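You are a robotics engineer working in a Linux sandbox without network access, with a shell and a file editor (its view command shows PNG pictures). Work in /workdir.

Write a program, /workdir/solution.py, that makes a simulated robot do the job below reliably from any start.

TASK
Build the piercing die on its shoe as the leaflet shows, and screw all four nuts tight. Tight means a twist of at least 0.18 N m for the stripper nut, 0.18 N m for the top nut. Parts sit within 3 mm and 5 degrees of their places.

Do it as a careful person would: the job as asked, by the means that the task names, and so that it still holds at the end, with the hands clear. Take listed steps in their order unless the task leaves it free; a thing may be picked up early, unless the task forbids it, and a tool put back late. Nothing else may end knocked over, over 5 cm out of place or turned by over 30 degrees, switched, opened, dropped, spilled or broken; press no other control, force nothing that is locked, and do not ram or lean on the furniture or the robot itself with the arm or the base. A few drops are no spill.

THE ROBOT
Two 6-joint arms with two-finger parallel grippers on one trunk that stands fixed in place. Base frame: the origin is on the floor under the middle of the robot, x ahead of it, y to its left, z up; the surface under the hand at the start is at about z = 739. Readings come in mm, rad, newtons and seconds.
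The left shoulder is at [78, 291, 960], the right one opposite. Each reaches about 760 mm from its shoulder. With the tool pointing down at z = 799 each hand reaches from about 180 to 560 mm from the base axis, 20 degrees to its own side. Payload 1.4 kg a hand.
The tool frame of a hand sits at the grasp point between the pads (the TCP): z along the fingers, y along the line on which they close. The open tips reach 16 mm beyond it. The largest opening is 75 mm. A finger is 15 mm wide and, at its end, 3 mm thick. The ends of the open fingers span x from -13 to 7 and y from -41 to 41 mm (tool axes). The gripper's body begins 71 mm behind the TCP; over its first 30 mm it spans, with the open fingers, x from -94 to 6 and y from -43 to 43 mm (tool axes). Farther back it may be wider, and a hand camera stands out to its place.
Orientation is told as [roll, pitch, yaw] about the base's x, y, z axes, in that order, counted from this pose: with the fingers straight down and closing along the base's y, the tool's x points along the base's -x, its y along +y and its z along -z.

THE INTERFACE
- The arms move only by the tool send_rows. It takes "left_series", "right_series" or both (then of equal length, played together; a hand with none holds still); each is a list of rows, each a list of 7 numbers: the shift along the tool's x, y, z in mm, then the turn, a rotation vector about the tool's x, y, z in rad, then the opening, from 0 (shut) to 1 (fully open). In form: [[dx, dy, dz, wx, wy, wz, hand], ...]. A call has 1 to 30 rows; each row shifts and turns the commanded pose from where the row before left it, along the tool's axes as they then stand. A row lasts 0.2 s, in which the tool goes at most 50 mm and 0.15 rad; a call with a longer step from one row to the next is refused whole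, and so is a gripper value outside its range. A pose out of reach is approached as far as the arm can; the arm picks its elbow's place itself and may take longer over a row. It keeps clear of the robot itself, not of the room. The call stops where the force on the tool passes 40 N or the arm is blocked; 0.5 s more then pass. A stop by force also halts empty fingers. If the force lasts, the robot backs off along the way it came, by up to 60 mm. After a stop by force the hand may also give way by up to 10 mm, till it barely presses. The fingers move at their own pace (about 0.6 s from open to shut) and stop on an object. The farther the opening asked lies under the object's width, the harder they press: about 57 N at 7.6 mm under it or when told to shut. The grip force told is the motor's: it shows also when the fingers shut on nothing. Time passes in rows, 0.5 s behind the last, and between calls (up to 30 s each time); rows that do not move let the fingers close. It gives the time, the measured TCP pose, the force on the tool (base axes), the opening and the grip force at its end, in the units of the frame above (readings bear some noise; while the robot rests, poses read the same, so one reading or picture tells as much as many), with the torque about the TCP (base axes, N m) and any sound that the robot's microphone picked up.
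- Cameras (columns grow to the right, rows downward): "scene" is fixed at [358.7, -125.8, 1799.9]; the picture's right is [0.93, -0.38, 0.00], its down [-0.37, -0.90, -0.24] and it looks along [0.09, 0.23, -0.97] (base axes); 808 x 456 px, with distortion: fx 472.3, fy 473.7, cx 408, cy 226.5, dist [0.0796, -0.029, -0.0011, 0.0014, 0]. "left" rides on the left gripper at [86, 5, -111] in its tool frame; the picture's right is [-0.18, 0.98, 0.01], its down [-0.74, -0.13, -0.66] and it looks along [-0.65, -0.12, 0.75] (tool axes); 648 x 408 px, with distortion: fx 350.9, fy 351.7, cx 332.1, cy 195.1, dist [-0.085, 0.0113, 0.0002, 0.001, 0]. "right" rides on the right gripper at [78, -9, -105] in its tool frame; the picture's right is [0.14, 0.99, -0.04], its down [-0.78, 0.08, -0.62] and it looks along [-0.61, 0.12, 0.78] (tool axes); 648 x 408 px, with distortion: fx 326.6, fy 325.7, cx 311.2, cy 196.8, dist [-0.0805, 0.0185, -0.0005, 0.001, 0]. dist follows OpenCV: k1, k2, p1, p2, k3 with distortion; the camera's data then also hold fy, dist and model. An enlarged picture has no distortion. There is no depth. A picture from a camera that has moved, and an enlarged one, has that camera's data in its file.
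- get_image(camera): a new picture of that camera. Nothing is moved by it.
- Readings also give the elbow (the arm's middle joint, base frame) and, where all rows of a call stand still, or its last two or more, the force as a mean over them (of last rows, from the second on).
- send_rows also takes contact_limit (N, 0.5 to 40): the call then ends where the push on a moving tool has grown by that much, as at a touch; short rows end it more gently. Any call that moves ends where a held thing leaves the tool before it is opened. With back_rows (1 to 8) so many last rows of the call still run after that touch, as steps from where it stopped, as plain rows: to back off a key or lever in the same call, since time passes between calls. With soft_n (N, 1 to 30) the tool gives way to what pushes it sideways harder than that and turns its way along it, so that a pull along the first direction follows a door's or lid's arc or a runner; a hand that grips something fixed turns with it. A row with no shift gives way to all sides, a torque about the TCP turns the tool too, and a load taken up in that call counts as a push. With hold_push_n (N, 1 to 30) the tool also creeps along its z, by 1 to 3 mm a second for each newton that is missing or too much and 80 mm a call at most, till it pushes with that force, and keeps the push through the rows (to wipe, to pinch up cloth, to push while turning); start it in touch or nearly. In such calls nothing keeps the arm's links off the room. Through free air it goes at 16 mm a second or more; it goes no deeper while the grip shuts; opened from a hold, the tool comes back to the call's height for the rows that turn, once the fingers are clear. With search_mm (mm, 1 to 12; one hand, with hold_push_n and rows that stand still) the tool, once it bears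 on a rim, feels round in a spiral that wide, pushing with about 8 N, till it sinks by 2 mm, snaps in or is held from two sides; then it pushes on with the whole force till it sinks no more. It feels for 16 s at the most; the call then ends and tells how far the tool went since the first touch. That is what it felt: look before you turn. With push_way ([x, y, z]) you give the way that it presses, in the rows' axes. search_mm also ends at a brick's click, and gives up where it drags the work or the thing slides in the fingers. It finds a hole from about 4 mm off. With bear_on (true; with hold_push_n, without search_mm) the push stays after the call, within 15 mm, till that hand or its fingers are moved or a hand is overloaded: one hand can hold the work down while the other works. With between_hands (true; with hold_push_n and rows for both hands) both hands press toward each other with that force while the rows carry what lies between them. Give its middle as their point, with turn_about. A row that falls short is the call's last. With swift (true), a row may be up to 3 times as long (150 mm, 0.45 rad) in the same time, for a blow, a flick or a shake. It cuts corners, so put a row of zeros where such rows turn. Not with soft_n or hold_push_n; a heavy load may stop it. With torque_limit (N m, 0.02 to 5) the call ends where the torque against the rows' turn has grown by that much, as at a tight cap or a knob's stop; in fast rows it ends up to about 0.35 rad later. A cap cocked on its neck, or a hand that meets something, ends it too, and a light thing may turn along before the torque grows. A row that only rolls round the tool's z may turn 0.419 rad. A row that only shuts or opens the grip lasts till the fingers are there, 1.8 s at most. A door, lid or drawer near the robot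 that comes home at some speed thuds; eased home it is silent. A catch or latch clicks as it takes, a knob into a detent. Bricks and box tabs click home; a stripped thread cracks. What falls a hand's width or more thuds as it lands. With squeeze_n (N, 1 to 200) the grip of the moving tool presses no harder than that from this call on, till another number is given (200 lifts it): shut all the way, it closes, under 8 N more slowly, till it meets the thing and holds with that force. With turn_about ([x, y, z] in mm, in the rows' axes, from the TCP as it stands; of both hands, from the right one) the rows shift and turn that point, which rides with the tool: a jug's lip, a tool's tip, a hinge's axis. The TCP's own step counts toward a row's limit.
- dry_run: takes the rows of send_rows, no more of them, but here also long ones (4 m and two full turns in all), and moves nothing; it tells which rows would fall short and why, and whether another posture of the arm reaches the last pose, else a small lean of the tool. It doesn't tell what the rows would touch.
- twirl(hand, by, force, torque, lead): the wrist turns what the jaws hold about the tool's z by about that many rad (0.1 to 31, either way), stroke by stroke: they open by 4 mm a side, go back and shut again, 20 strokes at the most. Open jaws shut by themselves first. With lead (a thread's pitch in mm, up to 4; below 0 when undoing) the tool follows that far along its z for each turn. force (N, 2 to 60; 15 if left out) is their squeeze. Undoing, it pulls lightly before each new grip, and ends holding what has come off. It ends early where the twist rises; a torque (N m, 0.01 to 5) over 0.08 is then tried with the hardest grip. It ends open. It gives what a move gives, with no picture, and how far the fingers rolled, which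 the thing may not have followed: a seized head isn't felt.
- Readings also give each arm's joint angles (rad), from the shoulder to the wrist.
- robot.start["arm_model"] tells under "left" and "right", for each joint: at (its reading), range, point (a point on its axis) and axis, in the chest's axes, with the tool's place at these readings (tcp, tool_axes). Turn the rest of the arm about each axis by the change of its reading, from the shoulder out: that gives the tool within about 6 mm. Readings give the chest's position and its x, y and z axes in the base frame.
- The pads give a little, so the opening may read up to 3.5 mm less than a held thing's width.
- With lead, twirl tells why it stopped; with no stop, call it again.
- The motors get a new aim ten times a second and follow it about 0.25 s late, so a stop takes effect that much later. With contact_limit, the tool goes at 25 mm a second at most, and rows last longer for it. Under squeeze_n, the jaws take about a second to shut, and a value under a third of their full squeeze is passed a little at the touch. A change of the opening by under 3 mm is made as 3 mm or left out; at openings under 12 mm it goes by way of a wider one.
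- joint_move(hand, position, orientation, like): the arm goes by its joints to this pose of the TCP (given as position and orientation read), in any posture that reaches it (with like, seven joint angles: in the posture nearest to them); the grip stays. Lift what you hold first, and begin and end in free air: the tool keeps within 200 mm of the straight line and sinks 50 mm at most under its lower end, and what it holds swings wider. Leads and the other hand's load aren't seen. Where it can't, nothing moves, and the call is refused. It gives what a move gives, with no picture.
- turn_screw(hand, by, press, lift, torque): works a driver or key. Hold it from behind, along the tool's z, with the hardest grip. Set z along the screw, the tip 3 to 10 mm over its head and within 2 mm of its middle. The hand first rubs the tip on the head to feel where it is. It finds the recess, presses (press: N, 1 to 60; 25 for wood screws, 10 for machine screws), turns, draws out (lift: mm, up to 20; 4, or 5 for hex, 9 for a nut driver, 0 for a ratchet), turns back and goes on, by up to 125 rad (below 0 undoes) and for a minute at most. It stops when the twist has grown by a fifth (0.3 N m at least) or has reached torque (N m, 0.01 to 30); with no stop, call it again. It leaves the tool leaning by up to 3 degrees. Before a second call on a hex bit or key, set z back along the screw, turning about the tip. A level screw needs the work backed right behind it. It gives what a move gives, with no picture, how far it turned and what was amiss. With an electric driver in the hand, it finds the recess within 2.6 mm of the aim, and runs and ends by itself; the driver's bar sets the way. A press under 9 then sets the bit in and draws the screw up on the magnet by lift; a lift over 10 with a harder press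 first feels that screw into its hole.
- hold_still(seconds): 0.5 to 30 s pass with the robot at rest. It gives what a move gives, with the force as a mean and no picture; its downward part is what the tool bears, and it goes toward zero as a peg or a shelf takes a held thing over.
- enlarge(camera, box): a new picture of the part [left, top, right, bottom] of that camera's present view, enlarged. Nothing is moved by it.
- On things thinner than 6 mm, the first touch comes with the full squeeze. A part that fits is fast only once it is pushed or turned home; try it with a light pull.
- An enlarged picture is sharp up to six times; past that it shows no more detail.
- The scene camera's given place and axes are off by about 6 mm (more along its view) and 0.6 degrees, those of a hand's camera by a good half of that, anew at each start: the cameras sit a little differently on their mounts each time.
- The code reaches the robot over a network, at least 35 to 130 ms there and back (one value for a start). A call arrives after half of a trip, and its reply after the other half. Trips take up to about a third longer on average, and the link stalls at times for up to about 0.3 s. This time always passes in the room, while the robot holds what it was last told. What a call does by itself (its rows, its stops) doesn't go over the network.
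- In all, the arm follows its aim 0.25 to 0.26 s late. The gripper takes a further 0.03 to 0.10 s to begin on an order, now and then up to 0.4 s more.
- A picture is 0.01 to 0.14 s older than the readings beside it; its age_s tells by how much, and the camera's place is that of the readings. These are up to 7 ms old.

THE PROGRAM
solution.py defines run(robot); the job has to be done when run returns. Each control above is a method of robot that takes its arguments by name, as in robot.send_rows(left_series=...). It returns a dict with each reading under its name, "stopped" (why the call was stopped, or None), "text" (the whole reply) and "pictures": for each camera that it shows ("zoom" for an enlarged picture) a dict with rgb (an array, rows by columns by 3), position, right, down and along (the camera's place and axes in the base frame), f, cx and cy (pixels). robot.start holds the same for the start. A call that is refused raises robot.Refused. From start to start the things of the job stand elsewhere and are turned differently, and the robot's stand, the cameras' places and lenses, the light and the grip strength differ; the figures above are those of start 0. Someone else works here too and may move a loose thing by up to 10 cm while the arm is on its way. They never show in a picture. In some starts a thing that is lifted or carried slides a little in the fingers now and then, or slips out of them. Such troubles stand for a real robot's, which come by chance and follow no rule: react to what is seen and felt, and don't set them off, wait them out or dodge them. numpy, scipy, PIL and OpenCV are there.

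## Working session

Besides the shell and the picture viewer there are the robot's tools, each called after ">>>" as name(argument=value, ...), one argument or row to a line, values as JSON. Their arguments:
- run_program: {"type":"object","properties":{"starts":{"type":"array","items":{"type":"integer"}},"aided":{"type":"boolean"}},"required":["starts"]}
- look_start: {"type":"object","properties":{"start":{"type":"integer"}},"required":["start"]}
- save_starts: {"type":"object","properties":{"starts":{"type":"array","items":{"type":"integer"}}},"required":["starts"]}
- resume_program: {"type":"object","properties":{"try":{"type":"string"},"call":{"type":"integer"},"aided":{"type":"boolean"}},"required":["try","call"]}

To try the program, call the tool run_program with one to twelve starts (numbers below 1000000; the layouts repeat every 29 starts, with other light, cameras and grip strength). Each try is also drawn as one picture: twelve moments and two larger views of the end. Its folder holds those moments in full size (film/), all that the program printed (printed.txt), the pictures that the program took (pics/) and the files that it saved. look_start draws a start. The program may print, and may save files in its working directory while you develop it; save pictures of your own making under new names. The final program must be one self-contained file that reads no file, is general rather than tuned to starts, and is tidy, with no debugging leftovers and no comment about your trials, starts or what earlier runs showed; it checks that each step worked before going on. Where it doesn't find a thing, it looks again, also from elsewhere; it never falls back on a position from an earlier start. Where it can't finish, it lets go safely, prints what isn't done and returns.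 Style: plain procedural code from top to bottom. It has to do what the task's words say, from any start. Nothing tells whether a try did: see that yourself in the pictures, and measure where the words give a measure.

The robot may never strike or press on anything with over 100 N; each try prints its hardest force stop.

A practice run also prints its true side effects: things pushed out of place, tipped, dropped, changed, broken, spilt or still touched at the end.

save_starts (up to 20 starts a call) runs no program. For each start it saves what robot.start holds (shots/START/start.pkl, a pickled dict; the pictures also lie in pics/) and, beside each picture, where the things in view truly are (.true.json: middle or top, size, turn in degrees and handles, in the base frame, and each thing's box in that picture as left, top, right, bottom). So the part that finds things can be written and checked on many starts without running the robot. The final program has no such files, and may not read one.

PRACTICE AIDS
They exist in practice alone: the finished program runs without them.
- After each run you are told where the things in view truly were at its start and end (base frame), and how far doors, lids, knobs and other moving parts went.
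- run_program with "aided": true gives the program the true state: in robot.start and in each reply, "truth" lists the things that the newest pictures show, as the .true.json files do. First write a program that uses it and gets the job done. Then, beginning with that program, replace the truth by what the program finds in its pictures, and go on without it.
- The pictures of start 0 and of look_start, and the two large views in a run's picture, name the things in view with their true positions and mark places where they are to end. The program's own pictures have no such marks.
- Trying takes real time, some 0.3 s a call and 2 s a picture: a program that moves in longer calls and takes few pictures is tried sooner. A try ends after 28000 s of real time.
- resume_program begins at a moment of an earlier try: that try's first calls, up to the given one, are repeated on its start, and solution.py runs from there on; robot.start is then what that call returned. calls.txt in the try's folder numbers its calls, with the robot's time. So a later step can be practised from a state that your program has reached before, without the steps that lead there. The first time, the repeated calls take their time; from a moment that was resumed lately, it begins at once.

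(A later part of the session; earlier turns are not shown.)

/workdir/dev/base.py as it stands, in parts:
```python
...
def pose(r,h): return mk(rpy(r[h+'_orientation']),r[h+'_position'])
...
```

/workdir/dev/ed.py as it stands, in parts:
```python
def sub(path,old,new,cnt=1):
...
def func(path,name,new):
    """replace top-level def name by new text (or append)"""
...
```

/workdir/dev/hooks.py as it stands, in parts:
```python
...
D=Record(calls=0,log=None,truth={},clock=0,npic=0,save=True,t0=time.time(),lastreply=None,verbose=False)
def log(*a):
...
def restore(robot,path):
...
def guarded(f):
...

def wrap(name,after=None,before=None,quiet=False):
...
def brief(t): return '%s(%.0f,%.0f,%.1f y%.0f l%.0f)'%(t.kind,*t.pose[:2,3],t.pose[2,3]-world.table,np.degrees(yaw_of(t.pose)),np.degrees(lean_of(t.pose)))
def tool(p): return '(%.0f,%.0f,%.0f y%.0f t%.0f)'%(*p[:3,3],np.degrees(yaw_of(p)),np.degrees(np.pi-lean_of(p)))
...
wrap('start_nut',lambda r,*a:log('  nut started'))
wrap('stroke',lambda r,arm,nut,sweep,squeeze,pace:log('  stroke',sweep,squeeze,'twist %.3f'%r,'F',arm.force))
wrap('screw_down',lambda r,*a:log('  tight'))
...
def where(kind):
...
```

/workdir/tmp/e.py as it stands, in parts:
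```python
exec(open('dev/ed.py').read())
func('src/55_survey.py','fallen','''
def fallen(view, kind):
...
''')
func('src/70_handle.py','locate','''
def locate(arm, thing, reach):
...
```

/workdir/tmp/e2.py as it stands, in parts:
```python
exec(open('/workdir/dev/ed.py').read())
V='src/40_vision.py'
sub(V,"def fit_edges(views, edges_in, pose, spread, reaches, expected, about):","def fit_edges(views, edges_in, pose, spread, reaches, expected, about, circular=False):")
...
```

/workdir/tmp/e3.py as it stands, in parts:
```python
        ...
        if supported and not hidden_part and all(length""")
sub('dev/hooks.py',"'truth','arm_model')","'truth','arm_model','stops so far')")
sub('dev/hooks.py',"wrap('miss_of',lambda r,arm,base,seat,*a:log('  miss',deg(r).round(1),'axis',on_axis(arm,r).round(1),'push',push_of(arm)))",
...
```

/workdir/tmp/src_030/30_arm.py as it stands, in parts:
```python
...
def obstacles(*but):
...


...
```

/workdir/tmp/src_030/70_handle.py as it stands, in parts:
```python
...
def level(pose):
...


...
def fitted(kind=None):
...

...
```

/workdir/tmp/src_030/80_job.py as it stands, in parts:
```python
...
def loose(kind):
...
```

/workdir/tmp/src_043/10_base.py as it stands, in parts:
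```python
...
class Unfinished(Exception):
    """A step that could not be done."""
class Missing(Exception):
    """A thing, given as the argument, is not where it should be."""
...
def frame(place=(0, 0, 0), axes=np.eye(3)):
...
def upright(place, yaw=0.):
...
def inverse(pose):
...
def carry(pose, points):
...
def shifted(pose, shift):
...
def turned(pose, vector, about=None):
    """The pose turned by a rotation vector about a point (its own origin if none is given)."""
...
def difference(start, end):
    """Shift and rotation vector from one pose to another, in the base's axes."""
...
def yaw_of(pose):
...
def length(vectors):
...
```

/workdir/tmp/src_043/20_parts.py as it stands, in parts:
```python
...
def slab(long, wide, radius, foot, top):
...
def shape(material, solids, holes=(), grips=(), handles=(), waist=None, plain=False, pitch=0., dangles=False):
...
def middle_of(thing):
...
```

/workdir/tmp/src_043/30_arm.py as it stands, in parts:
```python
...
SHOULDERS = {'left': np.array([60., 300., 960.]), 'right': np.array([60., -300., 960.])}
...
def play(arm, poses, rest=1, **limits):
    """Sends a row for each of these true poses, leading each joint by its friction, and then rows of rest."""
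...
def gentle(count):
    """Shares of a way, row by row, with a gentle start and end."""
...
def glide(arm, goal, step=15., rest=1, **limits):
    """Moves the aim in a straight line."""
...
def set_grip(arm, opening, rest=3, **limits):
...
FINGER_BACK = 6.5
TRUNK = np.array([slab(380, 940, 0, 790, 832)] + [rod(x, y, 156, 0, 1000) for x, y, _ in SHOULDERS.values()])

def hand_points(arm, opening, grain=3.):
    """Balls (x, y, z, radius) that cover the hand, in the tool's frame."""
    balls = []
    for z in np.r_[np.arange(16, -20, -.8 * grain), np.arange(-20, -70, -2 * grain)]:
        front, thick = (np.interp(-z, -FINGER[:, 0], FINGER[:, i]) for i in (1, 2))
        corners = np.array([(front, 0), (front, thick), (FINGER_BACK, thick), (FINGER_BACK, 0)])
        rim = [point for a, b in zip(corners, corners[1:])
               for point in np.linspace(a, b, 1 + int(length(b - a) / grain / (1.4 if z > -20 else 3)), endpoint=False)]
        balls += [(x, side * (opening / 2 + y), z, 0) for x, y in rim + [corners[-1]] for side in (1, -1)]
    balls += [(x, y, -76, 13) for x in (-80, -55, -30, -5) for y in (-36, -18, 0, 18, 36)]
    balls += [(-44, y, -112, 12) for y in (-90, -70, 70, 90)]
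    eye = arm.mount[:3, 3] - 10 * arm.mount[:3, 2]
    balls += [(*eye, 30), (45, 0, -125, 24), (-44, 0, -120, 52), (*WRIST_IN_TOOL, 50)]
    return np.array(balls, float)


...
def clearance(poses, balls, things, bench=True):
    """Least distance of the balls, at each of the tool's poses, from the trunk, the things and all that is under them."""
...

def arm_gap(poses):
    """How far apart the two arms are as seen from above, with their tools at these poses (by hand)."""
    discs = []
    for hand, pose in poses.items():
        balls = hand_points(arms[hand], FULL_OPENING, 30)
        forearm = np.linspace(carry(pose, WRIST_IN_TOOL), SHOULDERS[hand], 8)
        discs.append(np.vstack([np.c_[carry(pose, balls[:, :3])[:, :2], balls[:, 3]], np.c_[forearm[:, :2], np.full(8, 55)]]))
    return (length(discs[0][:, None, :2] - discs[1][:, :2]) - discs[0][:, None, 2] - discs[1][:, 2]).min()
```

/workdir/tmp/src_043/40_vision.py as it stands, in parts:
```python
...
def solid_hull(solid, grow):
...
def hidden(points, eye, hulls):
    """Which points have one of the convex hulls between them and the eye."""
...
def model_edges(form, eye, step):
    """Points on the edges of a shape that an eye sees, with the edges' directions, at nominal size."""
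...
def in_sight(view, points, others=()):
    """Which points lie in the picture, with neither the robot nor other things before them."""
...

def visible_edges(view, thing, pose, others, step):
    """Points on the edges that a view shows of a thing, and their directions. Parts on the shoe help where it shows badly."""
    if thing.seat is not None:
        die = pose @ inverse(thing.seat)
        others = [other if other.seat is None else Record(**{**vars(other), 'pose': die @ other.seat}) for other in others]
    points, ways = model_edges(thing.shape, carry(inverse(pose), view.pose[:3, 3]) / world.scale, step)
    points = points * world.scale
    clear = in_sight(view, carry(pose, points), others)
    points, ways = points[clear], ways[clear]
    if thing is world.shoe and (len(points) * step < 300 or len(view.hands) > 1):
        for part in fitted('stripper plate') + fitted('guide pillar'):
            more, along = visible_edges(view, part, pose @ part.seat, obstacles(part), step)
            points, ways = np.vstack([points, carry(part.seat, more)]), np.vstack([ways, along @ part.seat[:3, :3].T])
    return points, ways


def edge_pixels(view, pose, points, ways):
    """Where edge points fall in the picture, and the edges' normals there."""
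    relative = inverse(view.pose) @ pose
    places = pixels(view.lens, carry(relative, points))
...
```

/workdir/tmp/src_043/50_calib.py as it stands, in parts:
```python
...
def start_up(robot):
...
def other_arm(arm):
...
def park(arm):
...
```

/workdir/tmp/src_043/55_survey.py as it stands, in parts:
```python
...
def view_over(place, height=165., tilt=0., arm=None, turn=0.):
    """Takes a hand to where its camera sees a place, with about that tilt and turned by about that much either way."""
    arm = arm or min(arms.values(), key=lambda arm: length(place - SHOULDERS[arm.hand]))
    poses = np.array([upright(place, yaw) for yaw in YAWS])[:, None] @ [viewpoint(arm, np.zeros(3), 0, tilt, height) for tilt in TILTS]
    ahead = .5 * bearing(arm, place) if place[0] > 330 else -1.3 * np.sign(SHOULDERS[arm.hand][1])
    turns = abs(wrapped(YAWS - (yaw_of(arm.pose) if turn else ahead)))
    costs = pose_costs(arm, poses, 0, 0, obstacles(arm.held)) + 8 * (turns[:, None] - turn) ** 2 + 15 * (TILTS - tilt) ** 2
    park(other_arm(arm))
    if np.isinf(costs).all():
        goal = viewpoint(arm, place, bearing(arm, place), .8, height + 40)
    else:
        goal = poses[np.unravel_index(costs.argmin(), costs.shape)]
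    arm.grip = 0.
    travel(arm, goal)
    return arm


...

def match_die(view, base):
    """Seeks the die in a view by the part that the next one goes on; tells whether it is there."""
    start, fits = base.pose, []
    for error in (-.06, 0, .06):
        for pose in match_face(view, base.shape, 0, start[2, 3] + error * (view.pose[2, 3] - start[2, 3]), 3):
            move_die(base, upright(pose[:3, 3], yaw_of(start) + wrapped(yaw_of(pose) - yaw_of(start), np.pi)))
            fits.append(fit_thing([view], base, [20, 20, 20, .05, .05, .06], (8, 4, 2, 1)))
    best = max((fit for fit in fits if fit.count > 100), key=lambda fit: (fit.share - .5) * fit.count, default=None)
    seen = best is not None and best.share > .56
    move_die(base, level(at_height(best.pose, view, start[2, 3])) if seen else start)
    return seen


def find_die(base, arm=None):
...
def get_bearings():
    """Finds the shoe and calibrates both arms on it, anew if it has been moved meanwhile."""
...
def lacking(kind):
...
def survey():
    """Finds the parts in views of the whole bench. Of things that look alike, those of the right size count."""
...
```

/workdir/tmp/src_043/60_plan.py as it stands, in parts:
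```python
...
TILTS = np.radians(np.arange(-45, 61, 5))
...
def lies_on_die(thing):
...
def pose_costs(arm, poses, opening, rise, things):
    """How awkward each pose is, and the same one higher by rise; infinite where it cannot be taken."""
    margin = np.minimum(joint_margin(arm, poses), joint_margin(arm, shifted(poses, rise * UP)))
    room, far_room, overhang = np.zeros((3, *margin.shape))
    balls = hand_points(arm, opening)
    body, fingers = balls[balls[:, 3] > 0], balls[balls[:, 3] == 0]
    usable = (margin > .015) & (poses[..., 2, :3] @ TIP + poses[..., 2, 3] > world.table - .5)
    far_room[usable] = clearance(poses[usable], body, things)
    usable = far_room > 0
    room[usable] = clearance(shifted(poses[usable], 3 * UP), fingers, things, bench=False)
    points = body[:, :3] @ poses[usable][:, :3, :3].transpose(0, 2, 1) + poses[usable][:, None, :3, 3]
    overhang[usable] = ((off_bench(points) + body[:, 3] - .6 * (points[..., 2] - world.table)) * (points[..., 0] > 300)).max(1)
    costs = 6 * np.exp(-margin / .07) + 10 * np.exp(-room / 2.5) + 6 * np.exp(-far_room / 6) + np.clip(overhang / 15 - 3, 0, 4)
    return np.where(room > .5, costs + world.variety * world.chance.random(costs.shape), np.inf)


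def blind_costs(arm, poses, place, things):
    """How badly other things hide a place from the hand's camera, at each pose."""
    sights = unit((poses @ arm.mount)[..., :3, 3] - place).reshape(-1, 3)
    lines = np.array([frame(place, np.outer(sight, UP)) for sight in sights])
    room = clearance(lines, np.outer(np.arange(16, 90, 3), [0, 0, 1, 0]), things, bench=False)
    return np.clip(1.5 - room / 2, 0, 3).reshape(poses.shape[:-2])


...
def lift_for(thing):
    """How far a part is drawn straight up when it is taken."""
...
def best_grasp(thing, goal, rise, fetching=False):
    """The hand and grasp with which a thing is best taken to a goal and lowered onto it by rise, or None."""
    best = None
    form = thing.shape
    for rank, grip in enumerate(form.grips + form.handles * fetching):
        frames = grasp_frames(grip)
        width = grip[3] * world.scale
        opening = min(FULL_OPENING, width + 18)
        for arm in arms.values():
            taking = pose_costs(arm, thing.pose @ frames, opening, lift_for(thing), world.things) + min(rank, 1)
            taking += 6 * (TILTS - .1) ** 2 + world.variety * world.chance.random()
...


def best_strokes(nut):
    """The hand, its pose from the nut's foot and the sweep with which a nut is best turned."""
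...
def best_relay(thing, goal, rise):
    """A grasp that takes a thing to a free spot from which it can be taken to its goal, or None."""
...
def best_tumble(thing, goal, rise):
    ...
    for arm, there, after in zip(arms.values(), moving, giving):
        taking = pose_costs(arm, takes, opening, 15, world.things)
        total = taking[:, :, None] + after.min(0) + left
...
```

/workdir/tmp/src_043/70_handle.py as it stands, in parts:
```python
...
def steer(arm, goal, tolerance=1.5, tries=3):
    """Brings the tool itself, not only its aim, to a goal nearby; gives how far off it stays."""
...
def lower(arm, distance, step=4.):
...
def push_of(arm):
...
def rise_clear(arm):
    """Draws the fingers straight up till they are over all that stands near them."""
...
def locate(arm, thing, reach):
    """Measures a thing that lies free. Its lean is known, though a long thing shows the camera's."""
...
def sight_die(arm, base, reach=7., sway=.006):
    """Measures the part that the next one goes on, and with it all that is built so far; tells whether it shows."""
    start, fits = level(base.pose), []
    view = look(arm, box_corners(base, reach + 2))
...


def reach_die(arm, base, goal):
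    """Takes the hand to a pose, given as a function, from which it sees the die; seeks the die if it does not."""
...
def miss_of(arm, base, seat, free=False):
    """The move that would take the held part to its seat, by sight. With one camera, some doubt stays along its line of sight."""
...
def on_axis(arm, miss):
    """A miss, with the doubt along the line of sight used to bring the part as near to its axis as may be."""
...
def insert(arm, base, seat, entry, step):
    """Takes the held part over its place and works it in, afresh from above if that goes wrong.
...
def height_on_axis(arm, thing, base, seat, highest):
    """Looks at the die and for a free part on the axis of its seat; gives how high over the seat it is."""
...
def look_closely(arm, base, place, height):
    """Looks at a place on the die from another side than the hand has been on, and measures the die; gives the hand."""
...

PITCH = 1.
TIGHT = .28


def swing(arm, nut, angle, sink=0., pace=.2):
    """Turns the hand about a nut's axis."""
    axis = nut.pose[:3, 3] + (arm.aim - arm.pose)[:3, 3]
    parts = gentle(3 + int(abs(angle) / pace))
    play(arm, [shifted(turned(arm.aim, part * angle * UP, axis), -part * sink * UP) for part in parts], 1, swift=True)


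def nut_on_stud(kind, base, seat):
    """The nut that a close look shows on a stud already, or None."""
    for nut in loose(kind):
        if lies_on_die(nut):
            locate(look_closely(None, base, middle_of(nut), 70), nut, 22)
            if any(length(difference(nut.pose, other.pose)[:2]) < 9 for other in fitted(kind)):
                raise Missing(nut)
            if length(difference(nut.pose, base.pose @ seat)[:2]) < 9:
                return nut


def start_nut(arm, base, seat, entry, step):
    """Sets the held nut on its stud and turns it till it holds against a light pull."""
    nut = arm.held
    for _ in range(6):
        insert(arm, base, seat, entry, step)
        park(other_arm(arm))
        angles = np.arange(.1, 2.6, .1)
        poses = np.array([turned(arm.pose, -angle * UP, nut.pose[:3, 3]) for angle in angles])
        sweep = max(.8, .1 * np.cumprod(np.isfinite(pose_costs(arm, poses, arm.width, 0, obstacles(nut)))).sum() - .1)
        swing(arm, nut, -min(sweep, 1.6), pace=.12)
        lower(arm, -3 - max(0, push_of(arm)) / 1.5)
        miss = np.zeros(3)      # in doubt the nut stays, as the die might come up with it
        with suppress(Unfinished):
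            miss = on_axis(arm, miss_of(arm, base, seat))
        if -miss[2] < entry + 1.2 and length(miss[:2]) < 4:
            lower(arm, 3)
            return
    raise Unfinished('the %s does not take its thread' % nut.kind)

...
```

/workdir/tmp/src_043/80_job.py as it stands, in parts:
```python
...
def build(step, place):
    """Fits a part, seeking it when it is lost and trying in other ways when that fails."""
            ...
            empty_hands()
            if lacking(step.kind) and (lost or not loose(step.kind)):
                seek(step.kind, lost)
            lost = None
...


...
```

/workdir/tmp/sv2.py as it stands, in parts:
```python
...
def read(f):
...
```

```bash
cd /workdir && cat > tmp/u2.py <<'E'
import re,glob
import numpy as np
for f in sorted(glob.glob('runs/043*/log.txt')):
    L=open(f).read().split('\n')
    k=float(re.findall(r' k ([\d.]+) table',open(f).read())[-1])
    kind=None;out=[]
    for i,l in enumerate(L):
        if ' FIT ' in l: kind=l.split('FIT ')[1]
        if 'inserted' in l and 'nut' in kind:
            e=(7.3 if 'stripper' in kind else 7.5)*k
            prev=[x for x in L[:i] if ' miss [' in x and 'axis' in x][-1]
            j=next((j for j in range(i+1,len(L)) if ' miss [' in L[j] and 'axis' in L[j]),None)
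            if j is None: continue
            g=lambda s:(np.array(re.search(r'axis \[(.*?)\]',s).group(1).split(),float),float(re.search(r'push (\S+)',s).group(1)))
            a,p=g(L[j]);a0,p0=g(prev)
            out.append('%s%s h0 %.1f p0 %.0f h %.1f l %.1f p %.0f'%(kind[0],'+' if 'started' in L[j+1] else '-',-a0[2]-e,p0,-a[2]-e,np.hypot(*a[:2]),p))
    print(f[14:-8],' | '.join(out))
E
python3 tmp/u2.py
```

```text
106 s+ h0 -0.3 p0 10 h -0.1 l 0.0 p -13 | s+ h0 0.5 p0 5 h -0.2 l 0.0 p -2 | t+ h0 -0.5 p0 7 h -0.5 l 0.2 p -8 | t- h0 0.2 p0 11 h 1.7 l 0.0 p -8 | t+ h0 0.0 p0 4 h 0.9 l 0.4 p -6
20 s+ h0 -2.1 p0 6 h -3.6 l 0.1 p -5
21 s+ h0 -1.5 p0 4 h -2.9 l 0.3 p -1 | s+ h0 -2.3 p0 8 h -2.0 l 0.0 p -5 | t+ h0 -1.2 p0 8 h -1.9 l 0.2 p -8 | t+ h0 -0.9 p0 8 h -1.1 l 0.1 p -3
22 s+ h0 0.1 p0 3 h -2.1 l 0.6 p -6 | s+ h0 0.1 p0 5 h -1.6 l 0.4 p -7 | t+ h0 -0.8 p0 6 h -0.1 l 0.4 p -7 | t+ h0 0.4 p0 10 h -0.7 l 0.0 p -9
23 s+ h0 -2.0 p0 4 h -2.8 l 0.1 p -1 | s+ h0 -2.0 p0 3 h -2.5 l 0.0 p -7 | t- h0 -1.7 p0 9 h 4.2 l 0.1 p -1 | t+ h0 -1.8 p0 8 h -2.3 l 0.2 p -8 | t- h0 -1.2 p0 5 h 2.4 l 0.1 p -1 | t+ h0 -0.7 p0 9 h 1.1 l 1.6 p -2
24 s+ h0 -1.8 p0 8 h -3.0 l 0.4 p -2 | s+ h0 -1.8 p0 5 h -1.8 l 0.1 p -6 | t+ h0 -1.7 p0 6 h -2.2 l 0.3 p -6 | t+ h0 -2.1 p0 9 h -1.4 l 0.2 p -8
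25 s+ h0 -1.4 p0 6 h -2.7 l 0.2 p -6 | s+ h0 -1.8 p0 5 h -1.9 l 0.1 p -6 | t+ h0 -1.4 p0 6 h -0.6 l 0.3 p -7 | t+ h0 -1.2 p0 5 h -1.8 l 0.1 p -4
26 s+ h0 -2.0 p0 4 h -1.1 l 0.5 p -3 | s+ h0 -1.0 p0 7 h -1.8 l 0.4 p -4 | t+ h0 -0.7 p0 5 h -1.4 l 0.5 p -7 | t+ h0 -0.9 p0 10 h -1.2 l 0.3 p -3
27 s+ h0 -2.0 p0 3 h -2.5 l 0.5 p -8 | s+ h0 -1.5 p0 9 h -2.2 l 0.1 p -3 | t+ h0 -1.8 p0 10 h -2.6 l 0.3 p -8 | t+ h0 -2.1 p0 7 h -2.1 l 0.4 p -3
28 s+ h0 -1.8 p0 7 h -0.8 l 0.2 p -2 | s+ h0 -0.8 p0 4 h -1.5 l 0.0 p -6 | t+ h0 -1.4 p0 9 h -1.5 l 0.2 p 1 | t+ h0 -1.2 p0 8 h -1.2 l 0.7 p -8
90 s+ h0 -1.1 p0 9 h -2.0 l 0.0 p 1 | s+ h0 -0.7 p0 4 h -1.3 l 0.0 p -0 | t+ h0 -0.7 p0 7 h -0.7 l 0.1 p -2 | t+ h0 -0.5 p0 4 h -1.3 l 0.0 p -2
94 s+ h0 0.0 p0 8 h -0.9 l 0.4 p -5 | s+ h0 0.1 p0 8 h -1.6 l 0.7 p -1 | t+ h0 0.0 p0 3 h 0.2 l 0.1 p -5 | t+ h0 -0.4 p0 11 h 0.7 l 0.2 p -3
```

```bash
cd /workdir && cat > tmp/e1.py <<'E'
exec(open('dev/ed.py').read())
A='src/30_arm.py'
sub(A,"TRUNK = np.array([slab(380, 940, 0, 790, 832)] + [rod(x, y, 156, 0, 1000) for x, y, _ in SHOULDERS.values()])",
      "TRUNK = np.array([slab(320, 900, 0, 800, 860)] + [rod(x, y, 115, 0, 995) for x, y, _ in SHOULDERS.values()])")
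sub(A,"balls += [(*eye, 30), (45, 0, -125, 24),","balls += [(*eye, 25), (45, 0, -122, 18),")
sub(A,"def arm_gap(poses):",'''def trunk_room(arm, poses, opening):
    """How far the hand is from the trunk at each pose; the robot's own guard takes the fingers for wide open."""
    return clearance(poses, hand_points(arm, max(opening, 55), 8), [], bench=False)


def arm_gap(poses):''')
P='src/60_plan.py'
sub(P,"    return np.where(room > .5, costs +","    costs[usable] += np.maximum(25 - trunk_room(arm, poses[usable], opening), 0)\n    return np.where(room > .5, costs +")
sub(P,"""def blind_costs(arm, poses, place, things):""",'''def taking_costs(arm, poses, opening, rise, thing):
    """The costs of poses in which a thing is taken; the trunk must not hide it from the hand's camera."""
    eyes = (shifted(poses, 25 * UP) @ arm.mount)[..., :3, 3]
    blind = hidden(eyes.reshape(-1, 3), middle_of(thing), [solid_hull(TRUNK[0], 0)]).reshape(eyes.shape[:-1])
    return np.where(blind, np.inf, pose_costs(arm, poses, opening, rise, world.things))


def blind_costs(arm, poses, place, things):''')
sub(P,"taking = pose_costs(arm, thing.pose @ frames, opening, lift_for(thing), world.things) + min(rank, 1)","taking = taking_costs(arm, thing.pose @ frames, opening, lift_for(thing), thing) + min(rank, 1)")
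sub(P,"taking = pose_costs(arm, takes, opening, 15, world.things)","taking = taking_costs(arm, takes, opening, 15, thing)")
V='src/40_vision.py'
func(V,'visible_edges','''
def visible_edges(view, thing, pose, others, step):
    """Points on the edges that a view shows of a thing, and their directions. Parts on a base help where they hide it."""
    if thing.seat is not None:
        die = pose @ inverse(thing.seat)
        others = [other if other.seat is None else Record(**{**vars(other), 'pose': die @ other.seat}) for other in others]
    points, ways = model_edges(thing.shape, carry(inverse(pose), view.pose[:3, 3]) / world.scale, step)
    points = points * world.scale
    clear = in_sight(view, carry(pose, points), others)
    points, ways = points[clear], ways[clear]
    helpers = fitted('backing plate') if thing.kind == 'punch plate' else []
    if thing is world.shoe and (len(points) * step < 300 or len(view.hands) > 1):
        helpers = fitted('stripper plate') + fitted('guide pillar')
    for part in helpers:
        mount = inverse(thing.seat) @ part.seat
        more, along = visible_edges(view, part, pose @ mount, obstacles(part), step)
        points, ways = np.vstack([points, carry(mount, more)]), np.vstack([ways, along @ mount[:3, :3].T])
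    return points, ways
''')
S='src/55_survey.py'
sub(S,"def match_die(view, base):",'''def standing(base):
    """The pose of a part of the die, made level and brought near to the height that it has while the die is on the bench."""
    error = base.pose[2, 3] - world.table - base.seat[2, 3]
    return shifted(level(base.pose), (np.clip(error, -7, 7) - error) * UP)


def match_die(view, base):''')
sub(S,"    start, fits = base.pose, []\n    for error in","    start, fits = standing(base), []\n    for error in")
H='src/70_handle.py'
sub(H,"    start, fits = level(base.pose), []","    start, fits = standing(base), []")
s=open(H).read()
s=s[:s.index('PITCH = 1.')]+'''PITCH = 1.
HOVER = 15.     # by how much the fingers rise to get over a nut
# Strokes that run a nut down and that tighten it: the most that they turn in all and in a row, their squeeze and their twist.
Stroke = namedtuple('Stroke', 'sweep pace squeeze twist')
RUNNING, TIGHTENING = Stroke(4.5, .2, 35, .11), Stroke(.55, .08, 200, .35)


def swing(arm, nut, angle, pace, sink=0., **limits):
    """Turns the hand about a nut's axis."""
    axis = nut.pose[:3, 3] + (arm.aim - arm.pose)[:3, 3]
    parts = gentle(3 + int(abs(angle) / pace))
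    return play(arm, [shifted(turned(arm.aim, part * angle * UP, axis), -part * sink * UP) for part in parts], 1, swift=True, **limits)


def nut_on_stud(kind, base, seat):
    """The nut that a close look shows on a stud already, or None."""
    for nut in loose(kind):
        if lies_on_die(nut):
            locate(look_closely(None, base, middle_of(nut), 70), nut, 22)
            if any(length(difference(nut.pose, other.pose)[:2]) < 9 for other in fitted(kind)):
                raise Missing(nut)
            if length(difference(nut.pose, base.pose @ seat)[:2]) < 9:
                return nut


def holds_fast(arm, base, seat, entry):
    """Tells whether the held nut stays on its stud under a light pull, and under a second one if the first leaves doubt."""
    eased = shifted(arm.aim, max(0, push_of(arm)) / 1.5 * UP)
    for pull in (3, 6.5):
        glide(arm, shifted(eased, pull * UP), 4, rest=2)
        miss = np.zeros(3)      # unseen, the nut counts as fast, since the die might come up with it
        with suppress(Unfinished):
            miss = on_axis(arm, miss_of(arm, base, seat))
        if -miss[2] > entry + 3 or length(miss[:2]) > 4:
            return False
        if -miss[2] < entry and length(miss[:2]) < 1:
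            break
    glide(arm, eased, 4, rest=2)
    return True


def start_nut(arm, base, seat, entry, step):
    """Sets the held nut on its stud and turns it till it has taken the thread."""
    nut = arm.held
    for _ in range(6):
        insert(arm, base, seat, entry, step)
        park(other_arm(arm))
        poses = np.array([turned(arm.pose, -angle * UP, nut.pose[:3, 3]) for angle in np.arange(.2, 1.75, .1)])
        room = .1 * np.cumprod(pose_costs(arm, poses, arm.width, 0, obstacles(nut)) < 20).sum()
        swing(arm, nut, -max(room, .8), .12)
        if holds_fast(arm, base, seat, entry):
            return
    raise Unfinished('the %s does not take its thread' % nut.kind)


def turn_nut(arm, nut, stroke):
    """Grips a nut, turns it clockwise and lets go. Gives the twist at the end and whether that stopped the stroke."""
    twist, stopped = 0., False
    set_grip(arm, 0, 1, squeeze_n=stroke.squeeze)
    if abs(arm.opening - arm.width + 1) < 4:
        reply = swing(arm, nut, -stroke.sweep, stroke.pace, PITCH * stroke.sweep / (2 * np.pi), torque_limit=stroke.twist)
        if length(arm.force) < 20:
            twist, stopped = arm.torque[2], 'torque' in str(reply['stopped'])
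    set_grip(arm, arm.width + 10, 1)
    return twist, stopped


def screw_down(nut, base, seat, entry):
    """Runs a started nut down to its seat with a light grip and tightens it with a hard one; gives the hand that did it.
    The twist counts as far as it exceeds that of the free strokes, which is the joints' friction.
    """
    nut.pose = shifted(base.pose @ seat, (entry - 1) * UP)
    plan = best_strokes(nut)
    if plan.sweep < .6:
        raise Unfinished('there is no room to turn the %s' % nut.kind)
    arm, height, idle, firm = plan.arm, entry - 1, [.05], 0
    stroke = running = RUNNING._replace(sweep=min(plan.sweep, RUNNING.sweep))
    start = lambda rise: upright(carry(base.pose @ seat, (height + rise) * UP), (stroke.sweep - plan.sweep) / 2) @ plan.frame
    park(other_arm(arm))
    arm.width = nut.shape.grips[0][3] * world.scale
    reach_die(arm, base, lambda: start(25))
    set_grip(arm, arm.width + 10)
    steer(arm, start(HOVER), 2)
    try:
        for count in range(int(60 / running.sweep) + 16):
            seen = height_on_axis(arm, nut, base, seat, entry + 2)
            height = np.clip(height + (.3 if count else .8) * (seen - height), 0, entry)
            steer(arm, start(HOVER), 4)
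            if steer(arm, start(0), 2.2) > 5 or arm.force[2] > 13:
                raise Unfinished('the fingers do not get round the %s' % nut.kind)
            twist, stopped = turn_nut(arm, nut, stroke)
            idle += [twist] * (0 < twist < .1 and not stopped)
            twist -= np.median(idle)
            if stroke is TIGHTENING and seen < 3:
                firm += 3 if stopped or twist > .28 else twist > .2
                if firm >= 3:
                    return arm
            height = max(0, height - PITCH * stroke.sweep / (2 * np.pi))
            stroke = TIGHTENING if stopped or twist > .1 else running
            lower(arm, -HOVER, 8)
            swing(arm, nut, (yaw_of(plan.frame) - yaw_of(arm.pose) + .5) % (2 * np.pi) - .5 + (stroke.sweep - plan.sweep) / 2, .25)
    finally:
        rise_clear(arm)
    raise Unfinished('the %s does not come tight' % nut.kind)
'''
open(H,'w').write(s)
J='src/80_job.py'
sub(J,"""            if lacking(step.kind) and (lost or not loose(step.kind)):
""","""            if lost and lies_on_die(lost):
                find_die(fitted(step.base)[0])
            if lacking(step.kind) and (lost or not loose(step.kind)):
""")
sub('dev/hooks.py',"wrap('stroke',lambda r,arm,nut,sweep,squeeze,pace:log('  stroke',sweep,squeeze,'twist %.3f'%r,'F',arm.force))",
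 "if 'stroke' in globals(): wrap('stroke',lambda r,arm,nut,sweep,squeeze,pace:log('  stroke',sweep,squeeze,'twist %.3f'%r,'F',arm.force))\nelse: wrap('turn_nut',lambda r,arm,nut,s:log('  stroke',s.sweep,s.squeeze,'twist %.3f%s'%(r[0],'S'*r[1]),'F',arm.force,tool(arm.pose),brief(world.shoe)))")
E
python3 tmp/e1.py; python3 dev/lint.py | grep -E "undefined|unused gl"; cat tmp/t2.py | head -30; grep -n "stroke [0-9]" runs/043*/log.txt | awk '{print $4}' | sort | uniq -c
```

```text
unused globals {'_', 'run'}
exec(open('/workdir/tmp/sv2.py').read())
import sys
for run in sys.argv[1:]:
    restore(None,'/workdir/runs/%s/state_survey.pkl'%run)
    print(run,brief(world.shoe))
    for step in STEPS:
        base=fitted(step.base)[0]
        for place in sorted(step.places,key=lambda x:-carry(base.pose,[x,0,0])[0]):
            home=frame(np.array([place,0,step.home])*world.scale);entry=(step.entry-step.home)*world.scale
            goal=shifted(level(base.pose)@home,step.short*UP);rise=entry-step.short+14
            t=time.process_time()
            G=[g for g in (best_grasp(th,goal,rise) for th in loose(step.kind)) if g]
            g=min(G,key=lambda g:g.cost,default=None)
            if g:
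                th=g.thing
                print('  %-14s %4d %s cost %.1f give %s rel %.0f cpu %.1f'%(step.kind,place,g.arm.hand,g.cost,tool(g.goal@g.frame),np.degrees(wrapped(yaw_of(g.goal@g.frame)-yaw_of(base.pose))),time.process_time()-t))
            else:
                print('  ',step.kind,'none',len(loose(step.kind)));th=(loose(step.kind)+[new_thing(step.kind,frame())])[0]
            th.seat=base.seat@home;th.pose=base.pose@home
    170 0.55
     16 2.44
     14 2.62
     13 2.97
     20 3.84
    144 4.01
    183 4.19
     31 4.36
      5 4.54
```

```bash
cd /workdir && cat > tmp/e2.py <<'E'
exec(open('dev/ed.py').read())
H='src/70_handle.py'
sub(H,'''# Strokes that run a nut down and that tighten it: the most that they turn in all and in a row, their squeeze and their twist.
Stroke = namedtuple('Stroke', 'sweep pace squeeze twist')
RUNNING, TIGHTENING = Stroke(4.5, .2, 35, .11), Stroke(.55, .08, 200, .35)
''','''# A stroke: how far it turns in all and in one row, the fingers' squeeze, and the twist at which it stops.
Stroke = namedtuple('Stroke', 'sweep pace squeeze twist')
TIGHTENING = Stroke(.55, .08, 200, .35)
''')
sub(H,"RUNNING._replace(sweep=min(plan.sweep, RUNNING.sweep))","Stroke(plan.sweep, .2, 35, .11)")
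sub(H,"stroke = TIGHTENING if stopped or twist > .1 else running","stroke = TIGHTENING if stopped or twist > .1 or seen < 1 and stroke is running else running")
E
python3 tmp/e2.py
cat > tmp/u3.py <<'E'
exec(open('/workdir/tmp/sv2.py').read())
def show_(g): return g and '%s cost %.1f take %s give %s'%(g.arm.hand,g.cost,tool(g.thing.pose@g.frame),tool(g.goal@g.frame))
for run,n,kind,place,spots in (('043_start20',6,'stripper nut',36,[(189,260),(175,260),(180,100),(185,-300),(200,330)]),('043_start23',17,'top nut',36,[(212,58),(190,0),(175,-40)]),('043_start106',6,'stripper nut',36,[(202,313)])):
    for xy in spots:
        restore(None,'/workdir/runs/%s/state_%d.pkl'%(run,n))
        step=[s for s in STEPS if s.kind==kind][0];base=fitted(step.base)[0]
        if fitted(kind): place=-np.sign((inverse(base.pose)@fitted(kind)[0].pose)[0,3])*36
        home=frame(np.array([place,0,step.home])*world.scale);entry=(step.entry-step.home)*world.scale
        goal=level(base.pose)@home;rise=entry+14
        th=min(loose(kind),key=lambda t:length(t.pose[:2,3]-xy));th.pose=frame([*xy,world.table])
        t=time.process_time()
        print(run,xy,'direct',show_(best_grasp(th,goal,rise)),'| relay',show_(best_relay(th,goal,rise)),round(time.process_time()-t,1))
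E
python3 tmp/u3.py
```

```text
043_start20 (189, 260) direct right cost 114.2 take (195,255,759 y140 t45) give (406,56,802 y110 t45) | relay left cost 11.8 take (194,260,760 y-0 t25) give (345,-19,760 y10 t25) 1.4
043_start20 (175, 260) direct None | relay left cost 21.4 take (181,260,759 y-0 t30) give (462,306,759 y70 t30) 18.3
043_start20 (180, 100) direct right cost 105.6 take (187,99,759 y170 t45) give (406,56,802 y110 t45) | relay left cost 15.4 take (185,100,760 y-0 t25) give (462,305,760 y70 t25) 23.7
043_start20 (185, -300) direct None | relay right cost 11.1 take (191,-300,759 y-0 t30) give (336,-15,759 y130 t30) 1.2
043_start20 (200, 330) direct left cost 16.5 take (202,329,760 y-30 t10) give (404,66,803 y70 t10) | relay left cost 8.1 take (204,328,760 y-20 t20) give (344,-19,760 y10 t20) 1.5
043_start23 (212, 58) direct right cost 26.0 take (214,60,755 y50 t10) give (331,-31,850 y141 t10) | relay left cost 4.3 take (217,62,754 y40 t30) give (343,65,754 y60 t30) 2.1
043_start23 (190, 0) direct left cost 100.0 take (197,4,754 y-150 t45) give (327,-28,849 y-39 t45) | relay right cost 25.2 take (194,2,754 y30 t20) give (322,-224,754 y-60 t20) 21.8
043_start23 (175, -40) direct None | relay None 0.9
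043_start106 (202, 313) direct left cost 28.2 take (204,311,760 y-50 t10) give (322,150,798 y70 t10) | relay left cost 12.8 take (207,310,759 y-30 t25) give (376,-3,759 y-140 t25) 1.3
```

```bash
cd /workdir && cat > tmp/e3.py <<'E'
exec(open('dev/ed.py').read())
func('src/60_plan.py','taking_costs','''
def taking_costs(arm, poses, opening, rise, thing):
    """The costs of poses in which a thing is taken, more where the trunk hides it from the hand's camera, or nearly so."""
    eyes = (shifted(poses, 25 * UP) @ arm.mount)[..., :3, 3]
    blind = sum(hidden(eyes.reshape(-1, 3), middle_of(thing), [solid_hull(TRUNK[0], grow)]) for grow in (-8, 0, 8, 16))
    return pose_costs(arm, poses, opening, rise, world.things) + 3 * blind.reshape(eyes.shape[:-1]) ** 2
''')
E
python3 tmp/e3.py; python3 tmp/u3.py; for r in 043_start106 043_start20 043_start22; do python3 tmp/t2.py $r; done
```

```text
043_start20 (189, 260) direct left cost 57.4 take (191,262,760 y40 t10) give (404,66,803 y70 t10) | relay left cost 7.9 take (195,260,759 y-0 t30) give (455,-23,759 y-150 t30) 3.6
043_start20 (175, 260) direct None | relay left cost 25.8 take (182,260,759 y-0 t35) give (318,287,759 y110 t35) 17.6
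043_start20 (180, 100) direct left cost 65.4 take (183,100,760 y-0 t10) give (404,66,803 y70 t10) | relay left cost 18.5 take (187,100,759 y-0 t35) give (318,287,759 y110 t35) 22.8
043_start20 (185, -300) direct None | relay right cost 14.1 take (191,-300,759 y-0 t30) give (336,-15,759 y130 t30) 15.7
043_start20 (200, 330) direct left cost 28.5 take (202,329,760 y-30 t10) give (404,66,803 y70 t10) | relay left cost 8.5 take (205,329,760 y-10 t25) give (345,-19,760 y10 t25) 1.4
043_start23 (212, 58) direct right cost 26.0 take (214,60,755 y50 t10) give (331,-31,850 y141 t10) | relay left cost 4.3 take (217,62,754 y40 t30) give (343,65,754 y60 t30) 2.0
043_start23 (190, 0) direct left cost 100.0 take (197,4,754 y-150 t45) give (327,-28,849 y-39 t45) | relay right cost 28.2 take (194,2,754 y30 t20) give (322,-224,754 y-60 t20) 21.8
043_start23 (175, -40) direct None | relay None 0.8
043_start106 (202, 313) direct left cost 28.2 take (204,311,760 y-50 t10) give (322,150,798 y70 t10) | relay left cost 12.8 take (207,310,759 y-30 t25) give (376,-3,759 y-140 t25) 1.2
043_start106 shoe(290,167,0.0 y-30 l0)
  die button       12 left cost 0.8 give (301,161,781 y-30 t0) rel 0 cpu 1.0
  die button      -12 left cost 0.9 give (281,172,781 y-30 t0) rel 0 cpu 0.6
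  strip guide      36 left cost 3.8 give (321,149,780 y-30 t0) rel 0 cpu 0.2
  strip guide     -36 right cost 5.6 give (263,182,780 y-30 t10) rel -0 cpu 0.1
  stripper plate    0 left cost 0.7 give (291,166,785 y-30 t0) rel -0 cpu 0.1
  stripper nut     36 left cost 2.5 give (320,152,799 y70 t5) rel 100 cpu 1.1
  stripper nut    -36 right cost 5.5 give (262,181,799 y120 t20) rel 150 cpu 0.5
  guide pillar     66 left cost 0.3 give (345,135,805 y-30 t0) rel 0 cpu 0.9
  guide pillar    -66 left cost 0.4 give (236,198,805 y-30 t5) rel 0 cpu 0.3
  die spring       66 left cost 1.1 give (346,136,803 y0 t5) rel 30 cpu 1.2
  die spring      -66 right cost 3.2 give (239,194,803 y120 t30) rel 150 cpu 0.4
  punch plate       0 left cost 0.3 give (290,167,827 y-30 t5) rel 0 cpu 0.1
  headed punch     12 left cost 3.3 give (300,165,841 y-90 t25) rel -60 cpu 0.8
  headed punch    -12 right cost 3.4 give (279,169,841 y60 t25) rel 90 cpu 0.5
  backing plate     0 right cost 3.8 give (287,167,851 y-180 t10) rel -150 cpu 0.8
  top nut          36 left cost 1.0 give (320,151,853 y70 t0) rel 100 cpu 0.9
  top nut         -36 left cost 29.7 give (261,186,853 y80 t10) rel 110 cpu 0.4
043_start20 shoe(404,100,0.0 y-90 l0)
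  die button      -12 left cost 0.8 give (404,112,783 y-110 t0) rel -20 cpu 0.8
  die button       12 right cost 2.0 give (403,86,783 y70 t20) rel 160 cpu 0.6
  strip guide     -36 left cost 1.1 give (405,136,782 y-90 t0) rel 0 cpu 0.2
  strip guide      36 left cost 1.1 give (404,62,782 y-90 t0) rel 0 cpu 0.1
  stripper plate    0 left cost 1.2 give (404,99,788 y-90 t0) rel 0 cpu 0.1
  stripper nut    -36 left cost 1.0 give (405,138,802 y70 t0) rel 160 cpu 1.0
  stripper nut     36 left cost 54.9 give (405,66,802 y70 t10) rel 160 cpu 0.5
  guide pillar    -66 left cost 0.3 give (405,168,809 y-90 t5) rel 0 cpu 0.9
  guide pillar     66 left cost 0.3 give (404,33,809 y-110 t5) rel -20 cpu 0.3
  die spring      -66 left cost 0.7 give (405,168,807 y-70 t5) rel 20 cpu 0.9
  die spring       66 left cost 0.8 give (403,33,807 y-60 t10) rel 30 cpu 0.6
  punch plate       0 left cost 0.6 give (404,99,833 y-90 t0) rel 0 cpu 0.1
  headed punch    -12 right cost 3.9 give (401,109,848 y50 t30) rel 140 cpu 0.6
  headed punch     12 right cost 3.6 give (402,85,848 y50 t25) rel 140 cpu 0.3
  backing plate     0 left cost 1.2 give (404,100,850 y-90 t5) rel 0 cpu 0.8
  top nut         -36 left cost 3.0 give (405,140,861 y80 t10) rel 170 cpu 0.8
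  top nut          36 right cost 3.1 give (404,61,861 y90 t20) rel -180 cpu 0.5
043_start22 shoe(365,-1,0.0 y-51 l0)
  die button       12 right cost 0.8 give (372,-10,786 y129 t0) rel -180 cpu 1.2
  die button      -12 left cost 0.8 give (358,7,786 y-51 t0) rel 0 cpu 0.8
  strip guide      36 right cost 1.3 give (387,-29,785 y129 t5) rel -180 cpu 0.2
  strip guide     -36 left cost 1.1 give (344,25,785 y-51 t0) rel -0 cpu 0.1
  stripper plate    0 left cost 0.8 give (366,-2,791 y-51 t0) rel -0 cpu 0.2
  stripper nut     36 right cost 1.0 give (386,-28,805 y139 t0) rel -170 cpu 1.6
  stripper nut    -36 right cost 1.2 give (343,26,805 y149 t5) rel -160 cpu 0.8
  guide pillar     66 left cost 0.8 give (405,-50,811 y-81 t15) rel -30 cpu 1.3
  guide pillar    -66 left cost 0.6 give (324,50,811 y-51 t15) rel 0 cpu 0.7
  die spring       66 right cost 1.9 give (402,-50,809 y-21 t25) rel 30 cpu 0.6
  die spring      -66 left cost 1.9 give (323,51,809 y-41 t20) rel 10 cpu 0.3
  punch plate       0 right cost 1.3 give (367,-3,834 y-51 t10) rel -0 cpu 0.1
  headed punch     12 right cost 1.7 give (372,-10,848 y149 t0) rel -160 cpu 1.0
  headed punch    -12 right cost 1.7 give (358,7,848 y-61 t0) rel -10 cpu 0.6
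  backing plate     0 right cost 1.2 give (366,-2,850 y-51 t0) rel -0 cpu 0.6
  top nut          36 left cost 1.4 give (387,-29,861 y59 t5) rel 110 cpu 1.4
  top nut         -36 right cost 3.5 give (344,26,861 y149 t10) rel -160 cpu 0.8
```

```bash
cd /workdir && cat > tmp/e4.py <<'E'
exec(open('dev/ed.py').read())
P='src/60_plan.py'
func(P,'taking_costs','''
def shade_costs(arm, poses, place):
    """How badly the trunk hides a place from the hand's camera, at each pose."""
    eyes = (poses @ arm.mount)[..., :3, 3]
    depth = sum(hidden(eyes.reshape(-1, 3), place, [solid_hull(TRUNK[0], grow)]) for grow in (-8, 0, 8, 16))
    return 3 * depth.reshape(eyes.shape[:-1]) ** 2


def taking_costs(arm, poses, opening, rise, thing):
    return pose_costs(arm, poses, opening, rise, world.things) + shade_costs(arm, shifted(poses, 25 * UP), middle_of(thing))
''')
sub('src/55_survey.py',"""    costs = pose_costs(arm, poses, 0, 0, obstacles(arm.held)) + 8 * (turns[:, None] - turn) ** 2 + 15 * (TILTS - tilt) ** 2
""","""    costs = pose_costs(arm, poses, 0, 0, obstacles(arm.held)) + shade_costs(arm, poses, place)
    costs += 8 * (turns[:, None] - turn) ** 2 + 15 * (TILTS - tilt) ** 2
""")
E
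python3 tmp/e4.py; python3 dev/lint.py | grep -E "undefined|unused gl"; rm -rf tmp/src_045; cp -r src tmp/src_045; cat > solution.py <<'E'
SRC='/workdir/tmp/src_045'
exec(open('/workdir/dev/hooks.py').read())
D.limit=2400
def short(robot):
    start_up(robot);get_bearings();survey()
    for step in STEPS[1:4]:
        base=fitted(step.base)[0]
        for place in sorted(step.places,key=lambda x:-carry(base.pose,[x,0,0])[0]): build(step,place)
    print('done')
run=guarded(short)
E
```

```text
unused globals {'run', '_'}
```

>>> run_program(
  starts=[20,24,106],
  aided=true,
)

```text
start 20: the program ran to its end; ended at 527 s after 329 calls; force stops 0; side effects: the hand isn't clear of ds low nut; picture: runs/045_start20/film.png
truly, at the start (base frame, mm): die shoe middle [400.0, 103.0, 773.0], turned -90.0 degrees; stripper plate middle [387.0, -88.0, 767.0], turned 54.0 degrees; punch plate middle [551.0, 202.0, 765.0], turned 97.0 degrees; backing plate middle [285.0, 188.0, 758.0], turned -83.0 degrees; die button middle [574.0, -138.0, 756.0], turned 99.0 degrees; strip guide middle [312.0, 98.0, 753.0], turned -23.0 degrees; guide pillar middle [386.0, 377.0, 803.0], turned 133.0 degrees; die spring middle [384.0, 567.0, 773.0], turned -133.0 degrees; headed punch middle [528.0, -16.0, 786.0], turned 0.0 degrees; die button middle [284.0, 400.0, 756.0], turned 68.0 degrees; strip guide middle [356.0, 491.0, 753.0], turned -152.0 degrees; guide pillar middle [390.0, 322.0, 803.0], turned 139.0 degrees; die spring middle [295.0, -52.0, 773.0], turned 136.0 degrees; headed punch middle [527.0, -68.0, 786.0], turned 77.0 degrees; stripper nut middle [189.0, 260.0, 755.0], turned 179.0 degrees; top nut middle [232.0, 145.0, 755.0],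 turned -68.0 degrees
truly, at the end (base frame, mm): die shoe middle [401.0, 103.0, 773.0], turned -90.0 degrees; stripper plate middle [401.0, 103.0, 786.0], turned -90.0 degrees; punch plate middle [551.0, 202.0, 765.0], turned 97.0 degrees; backing plate middle [285.0, 188.0, 758.0], turned -83.0 degrees; die button middle [574.0, -138.0, 756.0], turned 99.0 degrees; guide pillar middle [386.0, 377.0, 803.0], turned 133.0 degrees; die spring middle [384.0, 567.0, 773.0], turned -133.0 degrees; die button middle [284.0, 400.0, 756.0], turned 68.0 degrees; strip guide middle [401.0, 66.0, 776.0], turned 90.0 degrees; guide pillar middle [390.0, 322.0, 803.0], turned 139.0 degrees; die spring middle [295.0, -52.0, 773.0], turned 136.0 degrees; headed punch middle [527.0, -68.0, 786.0], turned 77.0 degrees; top nut middle [232.0, 145.0, 755.0], turned -68.0 degrees; stripper nut middle [400.0, 66.0, 797.0], turned -21.0 degrees; top nut middle [275.0, -236.0, 755.0], turned -79.0 degrees; stripper rest middle [387.0, -88.0, 756.0], turned 54.0 degrees
EXC TypeError: can't multiply sequence by non-int of type 'numpy.bool'

start 24: the program ran to its end; ended at 410 s after 269 calls; force stops 0; side effects: the hand isn't clear of ds low nut; picture: runs/045_start24/film.png
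truly, at the start (base frame, mm): die shoe middle [382.0, -19.0, 765.0], turned 171.0 degrees; stripper plate middle [452.0, -292.0, 761.0], turned -173.0 degrees; punch plate middle [526.0, -15.0, 758.0], turned -55.0 degrees; backing plate middle [438.0, 234.0, 752.0], turned -91.0 degrees; die button middle [617.0, 329.0, 750.0], turned -39.0 degrees; strip guide middle [391.0, 106.0, 747.0], turned 69.0 degrees; guide pillar middle [501.0, 173.0, 794.0], turned 44.0 degrees; die spring middle [561.0, 264.0, 766.0], turned 48.0 degrees; headed punch middle [504.0, -170.0, 778.0], turned 145.0 degrees; die button middle [271.0, 110.0, 750.0], turned 32.0 degrees; strip guide middle [383.0, 358.0, 747.0], turned -150.0 degrees; guide pillar middle [498.0, 121.0, 794.0], turned -120.0 degrees; die spring middle [378.0, -331.0, 766.0], turned -76.0 degrees; headed punch middle [506.0, -218.0, 778.0], turned 18.0 degrees; stripper nut middle [258.0, -59.0, 749.0], turned -87.0 degrees; top nut middle [504.0, 242.0, 749.0], turned 94.0 degrees
truly, at the end (base frame, mm): die shoe middle [383.0, -19.0, 765.0], turned 171.0 degrees; stripper plate middle [383.0, -19.0, 778.0], turned 171.0 degrees; punch plate middle [526.0, -15.0, 758.0], turned -55.0 degrees; backing plate middle [438.0, 234.0, 752.0], turned -91.0 degrees; die button middle [617.0, 329.0, 750.0], turned -39.0 degrees; strip guide middle [348.0, -14.0, 768.0], turned 171.0 degrees; guide pillar middle [501.0, 173.0, 794.0], turned 44.0 degrees; die spring middle [561.0, 264.0, 766.0], turned 48.0 degrees; die button middle [271.0, 110.0, 750.0], turned 32.0 degrees; strip guide middle [417.0, -25.0, 768.0], turned 171.0 degrees; guide pillar middle [498.0, 121.0, 794.0], turned -120.0 degrees; stripper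 nut middle [417.0, -25.0, 792.0], turned 23.0 degrees; top nut middle [504.0, 242.0, 749.0], turned 94.0 degrees; stripper nut middle [582.0, -255.0, 749.0], turned 134.0 degrees; top nut middle [337.0, -101.0, 749.0], turned 59.0 degrees; punch block middle [505.0, -194.0, 755.0], turned -88.0 degrees
EXC TypeError: can't multiply sequence by non-int of type 'numpy.bool'

start 106: the program ran to its end; ended at 626 s after 369 calls; force stops 0; side effects: none; picture: runs/045_start106/film.png
truly, at the start (base frame, mm): die shoe middle [283.0, 177.0, 761.0], turned -28.0 degrees; stripper plate middle [411.0, 302.0, 757.0], turned -80.0 degrees; punch plate middle [472.0, 158.0, 754.0], turned -148.0 degrees; backing plate middle [319.0, -274.0, 748.0], turned 29.0 degrees; die button middle [350.0, 308.0, 746.0], turned -84.0 degrees; strip guide middle [364.0, -159.0, 743.0], turned 178.0 degrees; guide pillar middle [477.0, 365.0, 789.0], turned -69.0 degrees; die spring middle [222.0, 355.0, 762.0], turned -125.0 degrees; headed punch middle [481.0, -12.0, 774.0], turned -99.0 degrees; die button middle [470.0, 50.0, 746.0], turned -94.0 degrees; strip guide middle [568.0, 278.0, 743.0], turned -87.0 degrees; guide pillar middle [494.0, 317.0, 789.0], turned -167.0 degrees; die spring middle [433.0, -277.0, 762.0], turned -176.0 degrees; headed punch middle [491.0, -58.0, 774.0], turned 149.0 degrees; stripper nut middle [485.0, -225.0, 745.0], turned -44.0 degrees; top nut middle [202.0, 313.0, 745.0], turned 122.0 degrees
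truly, at the end (base frame, mm): die shoe middle [282.0, 177.0, 761.0], turned -28.0 degrees; stripper plate middle [282.0, 176.0, 773.0], turned -28.0 degrees; punch plate middle [472.0, 158.0, 754.0], turned -148.0 degrees; backing plate middle [319.0, -274.0, 748.0], turned 29.0 degrees; die button middle [350.0, 308.0, 746.0], turned -84.0 degrees; strip guide middle [252.0, 192.0, 764.0], turned 153.0 degrees; guide pillar middle [477.0, 365.0, 789.0], turned -69.0 degrees; die spring middle [222.0, 355.0, 762.0], turned -125.0 degrees; strip guide middle [312.0, 161.0, 764.0], turned -28.0 degrees; guide pillar middle [494.0, 317.0, 789.0], turned -167.0 degrees; die spring middle [433.0, -277.0, 762.0], turned -176.0 degrees; stripper nut middle [485.0, -225.0, 745.0], turned -44.0 degrees; top nut middle [202.0, 313.0, 745.0], turned 122.0 degrees; stripper nut middle [312.0, 161.0, 784.0], turned -39.0 degrees; top nut middle [334.0, -22.0, 745.0], turned 157.0 degrees; stripper rest middle [411.0, 302.0, 746.0], turned -80.0 degrees
EXC TypeError: can't multiply sequence by non-int of type 'numpy.bool'
```

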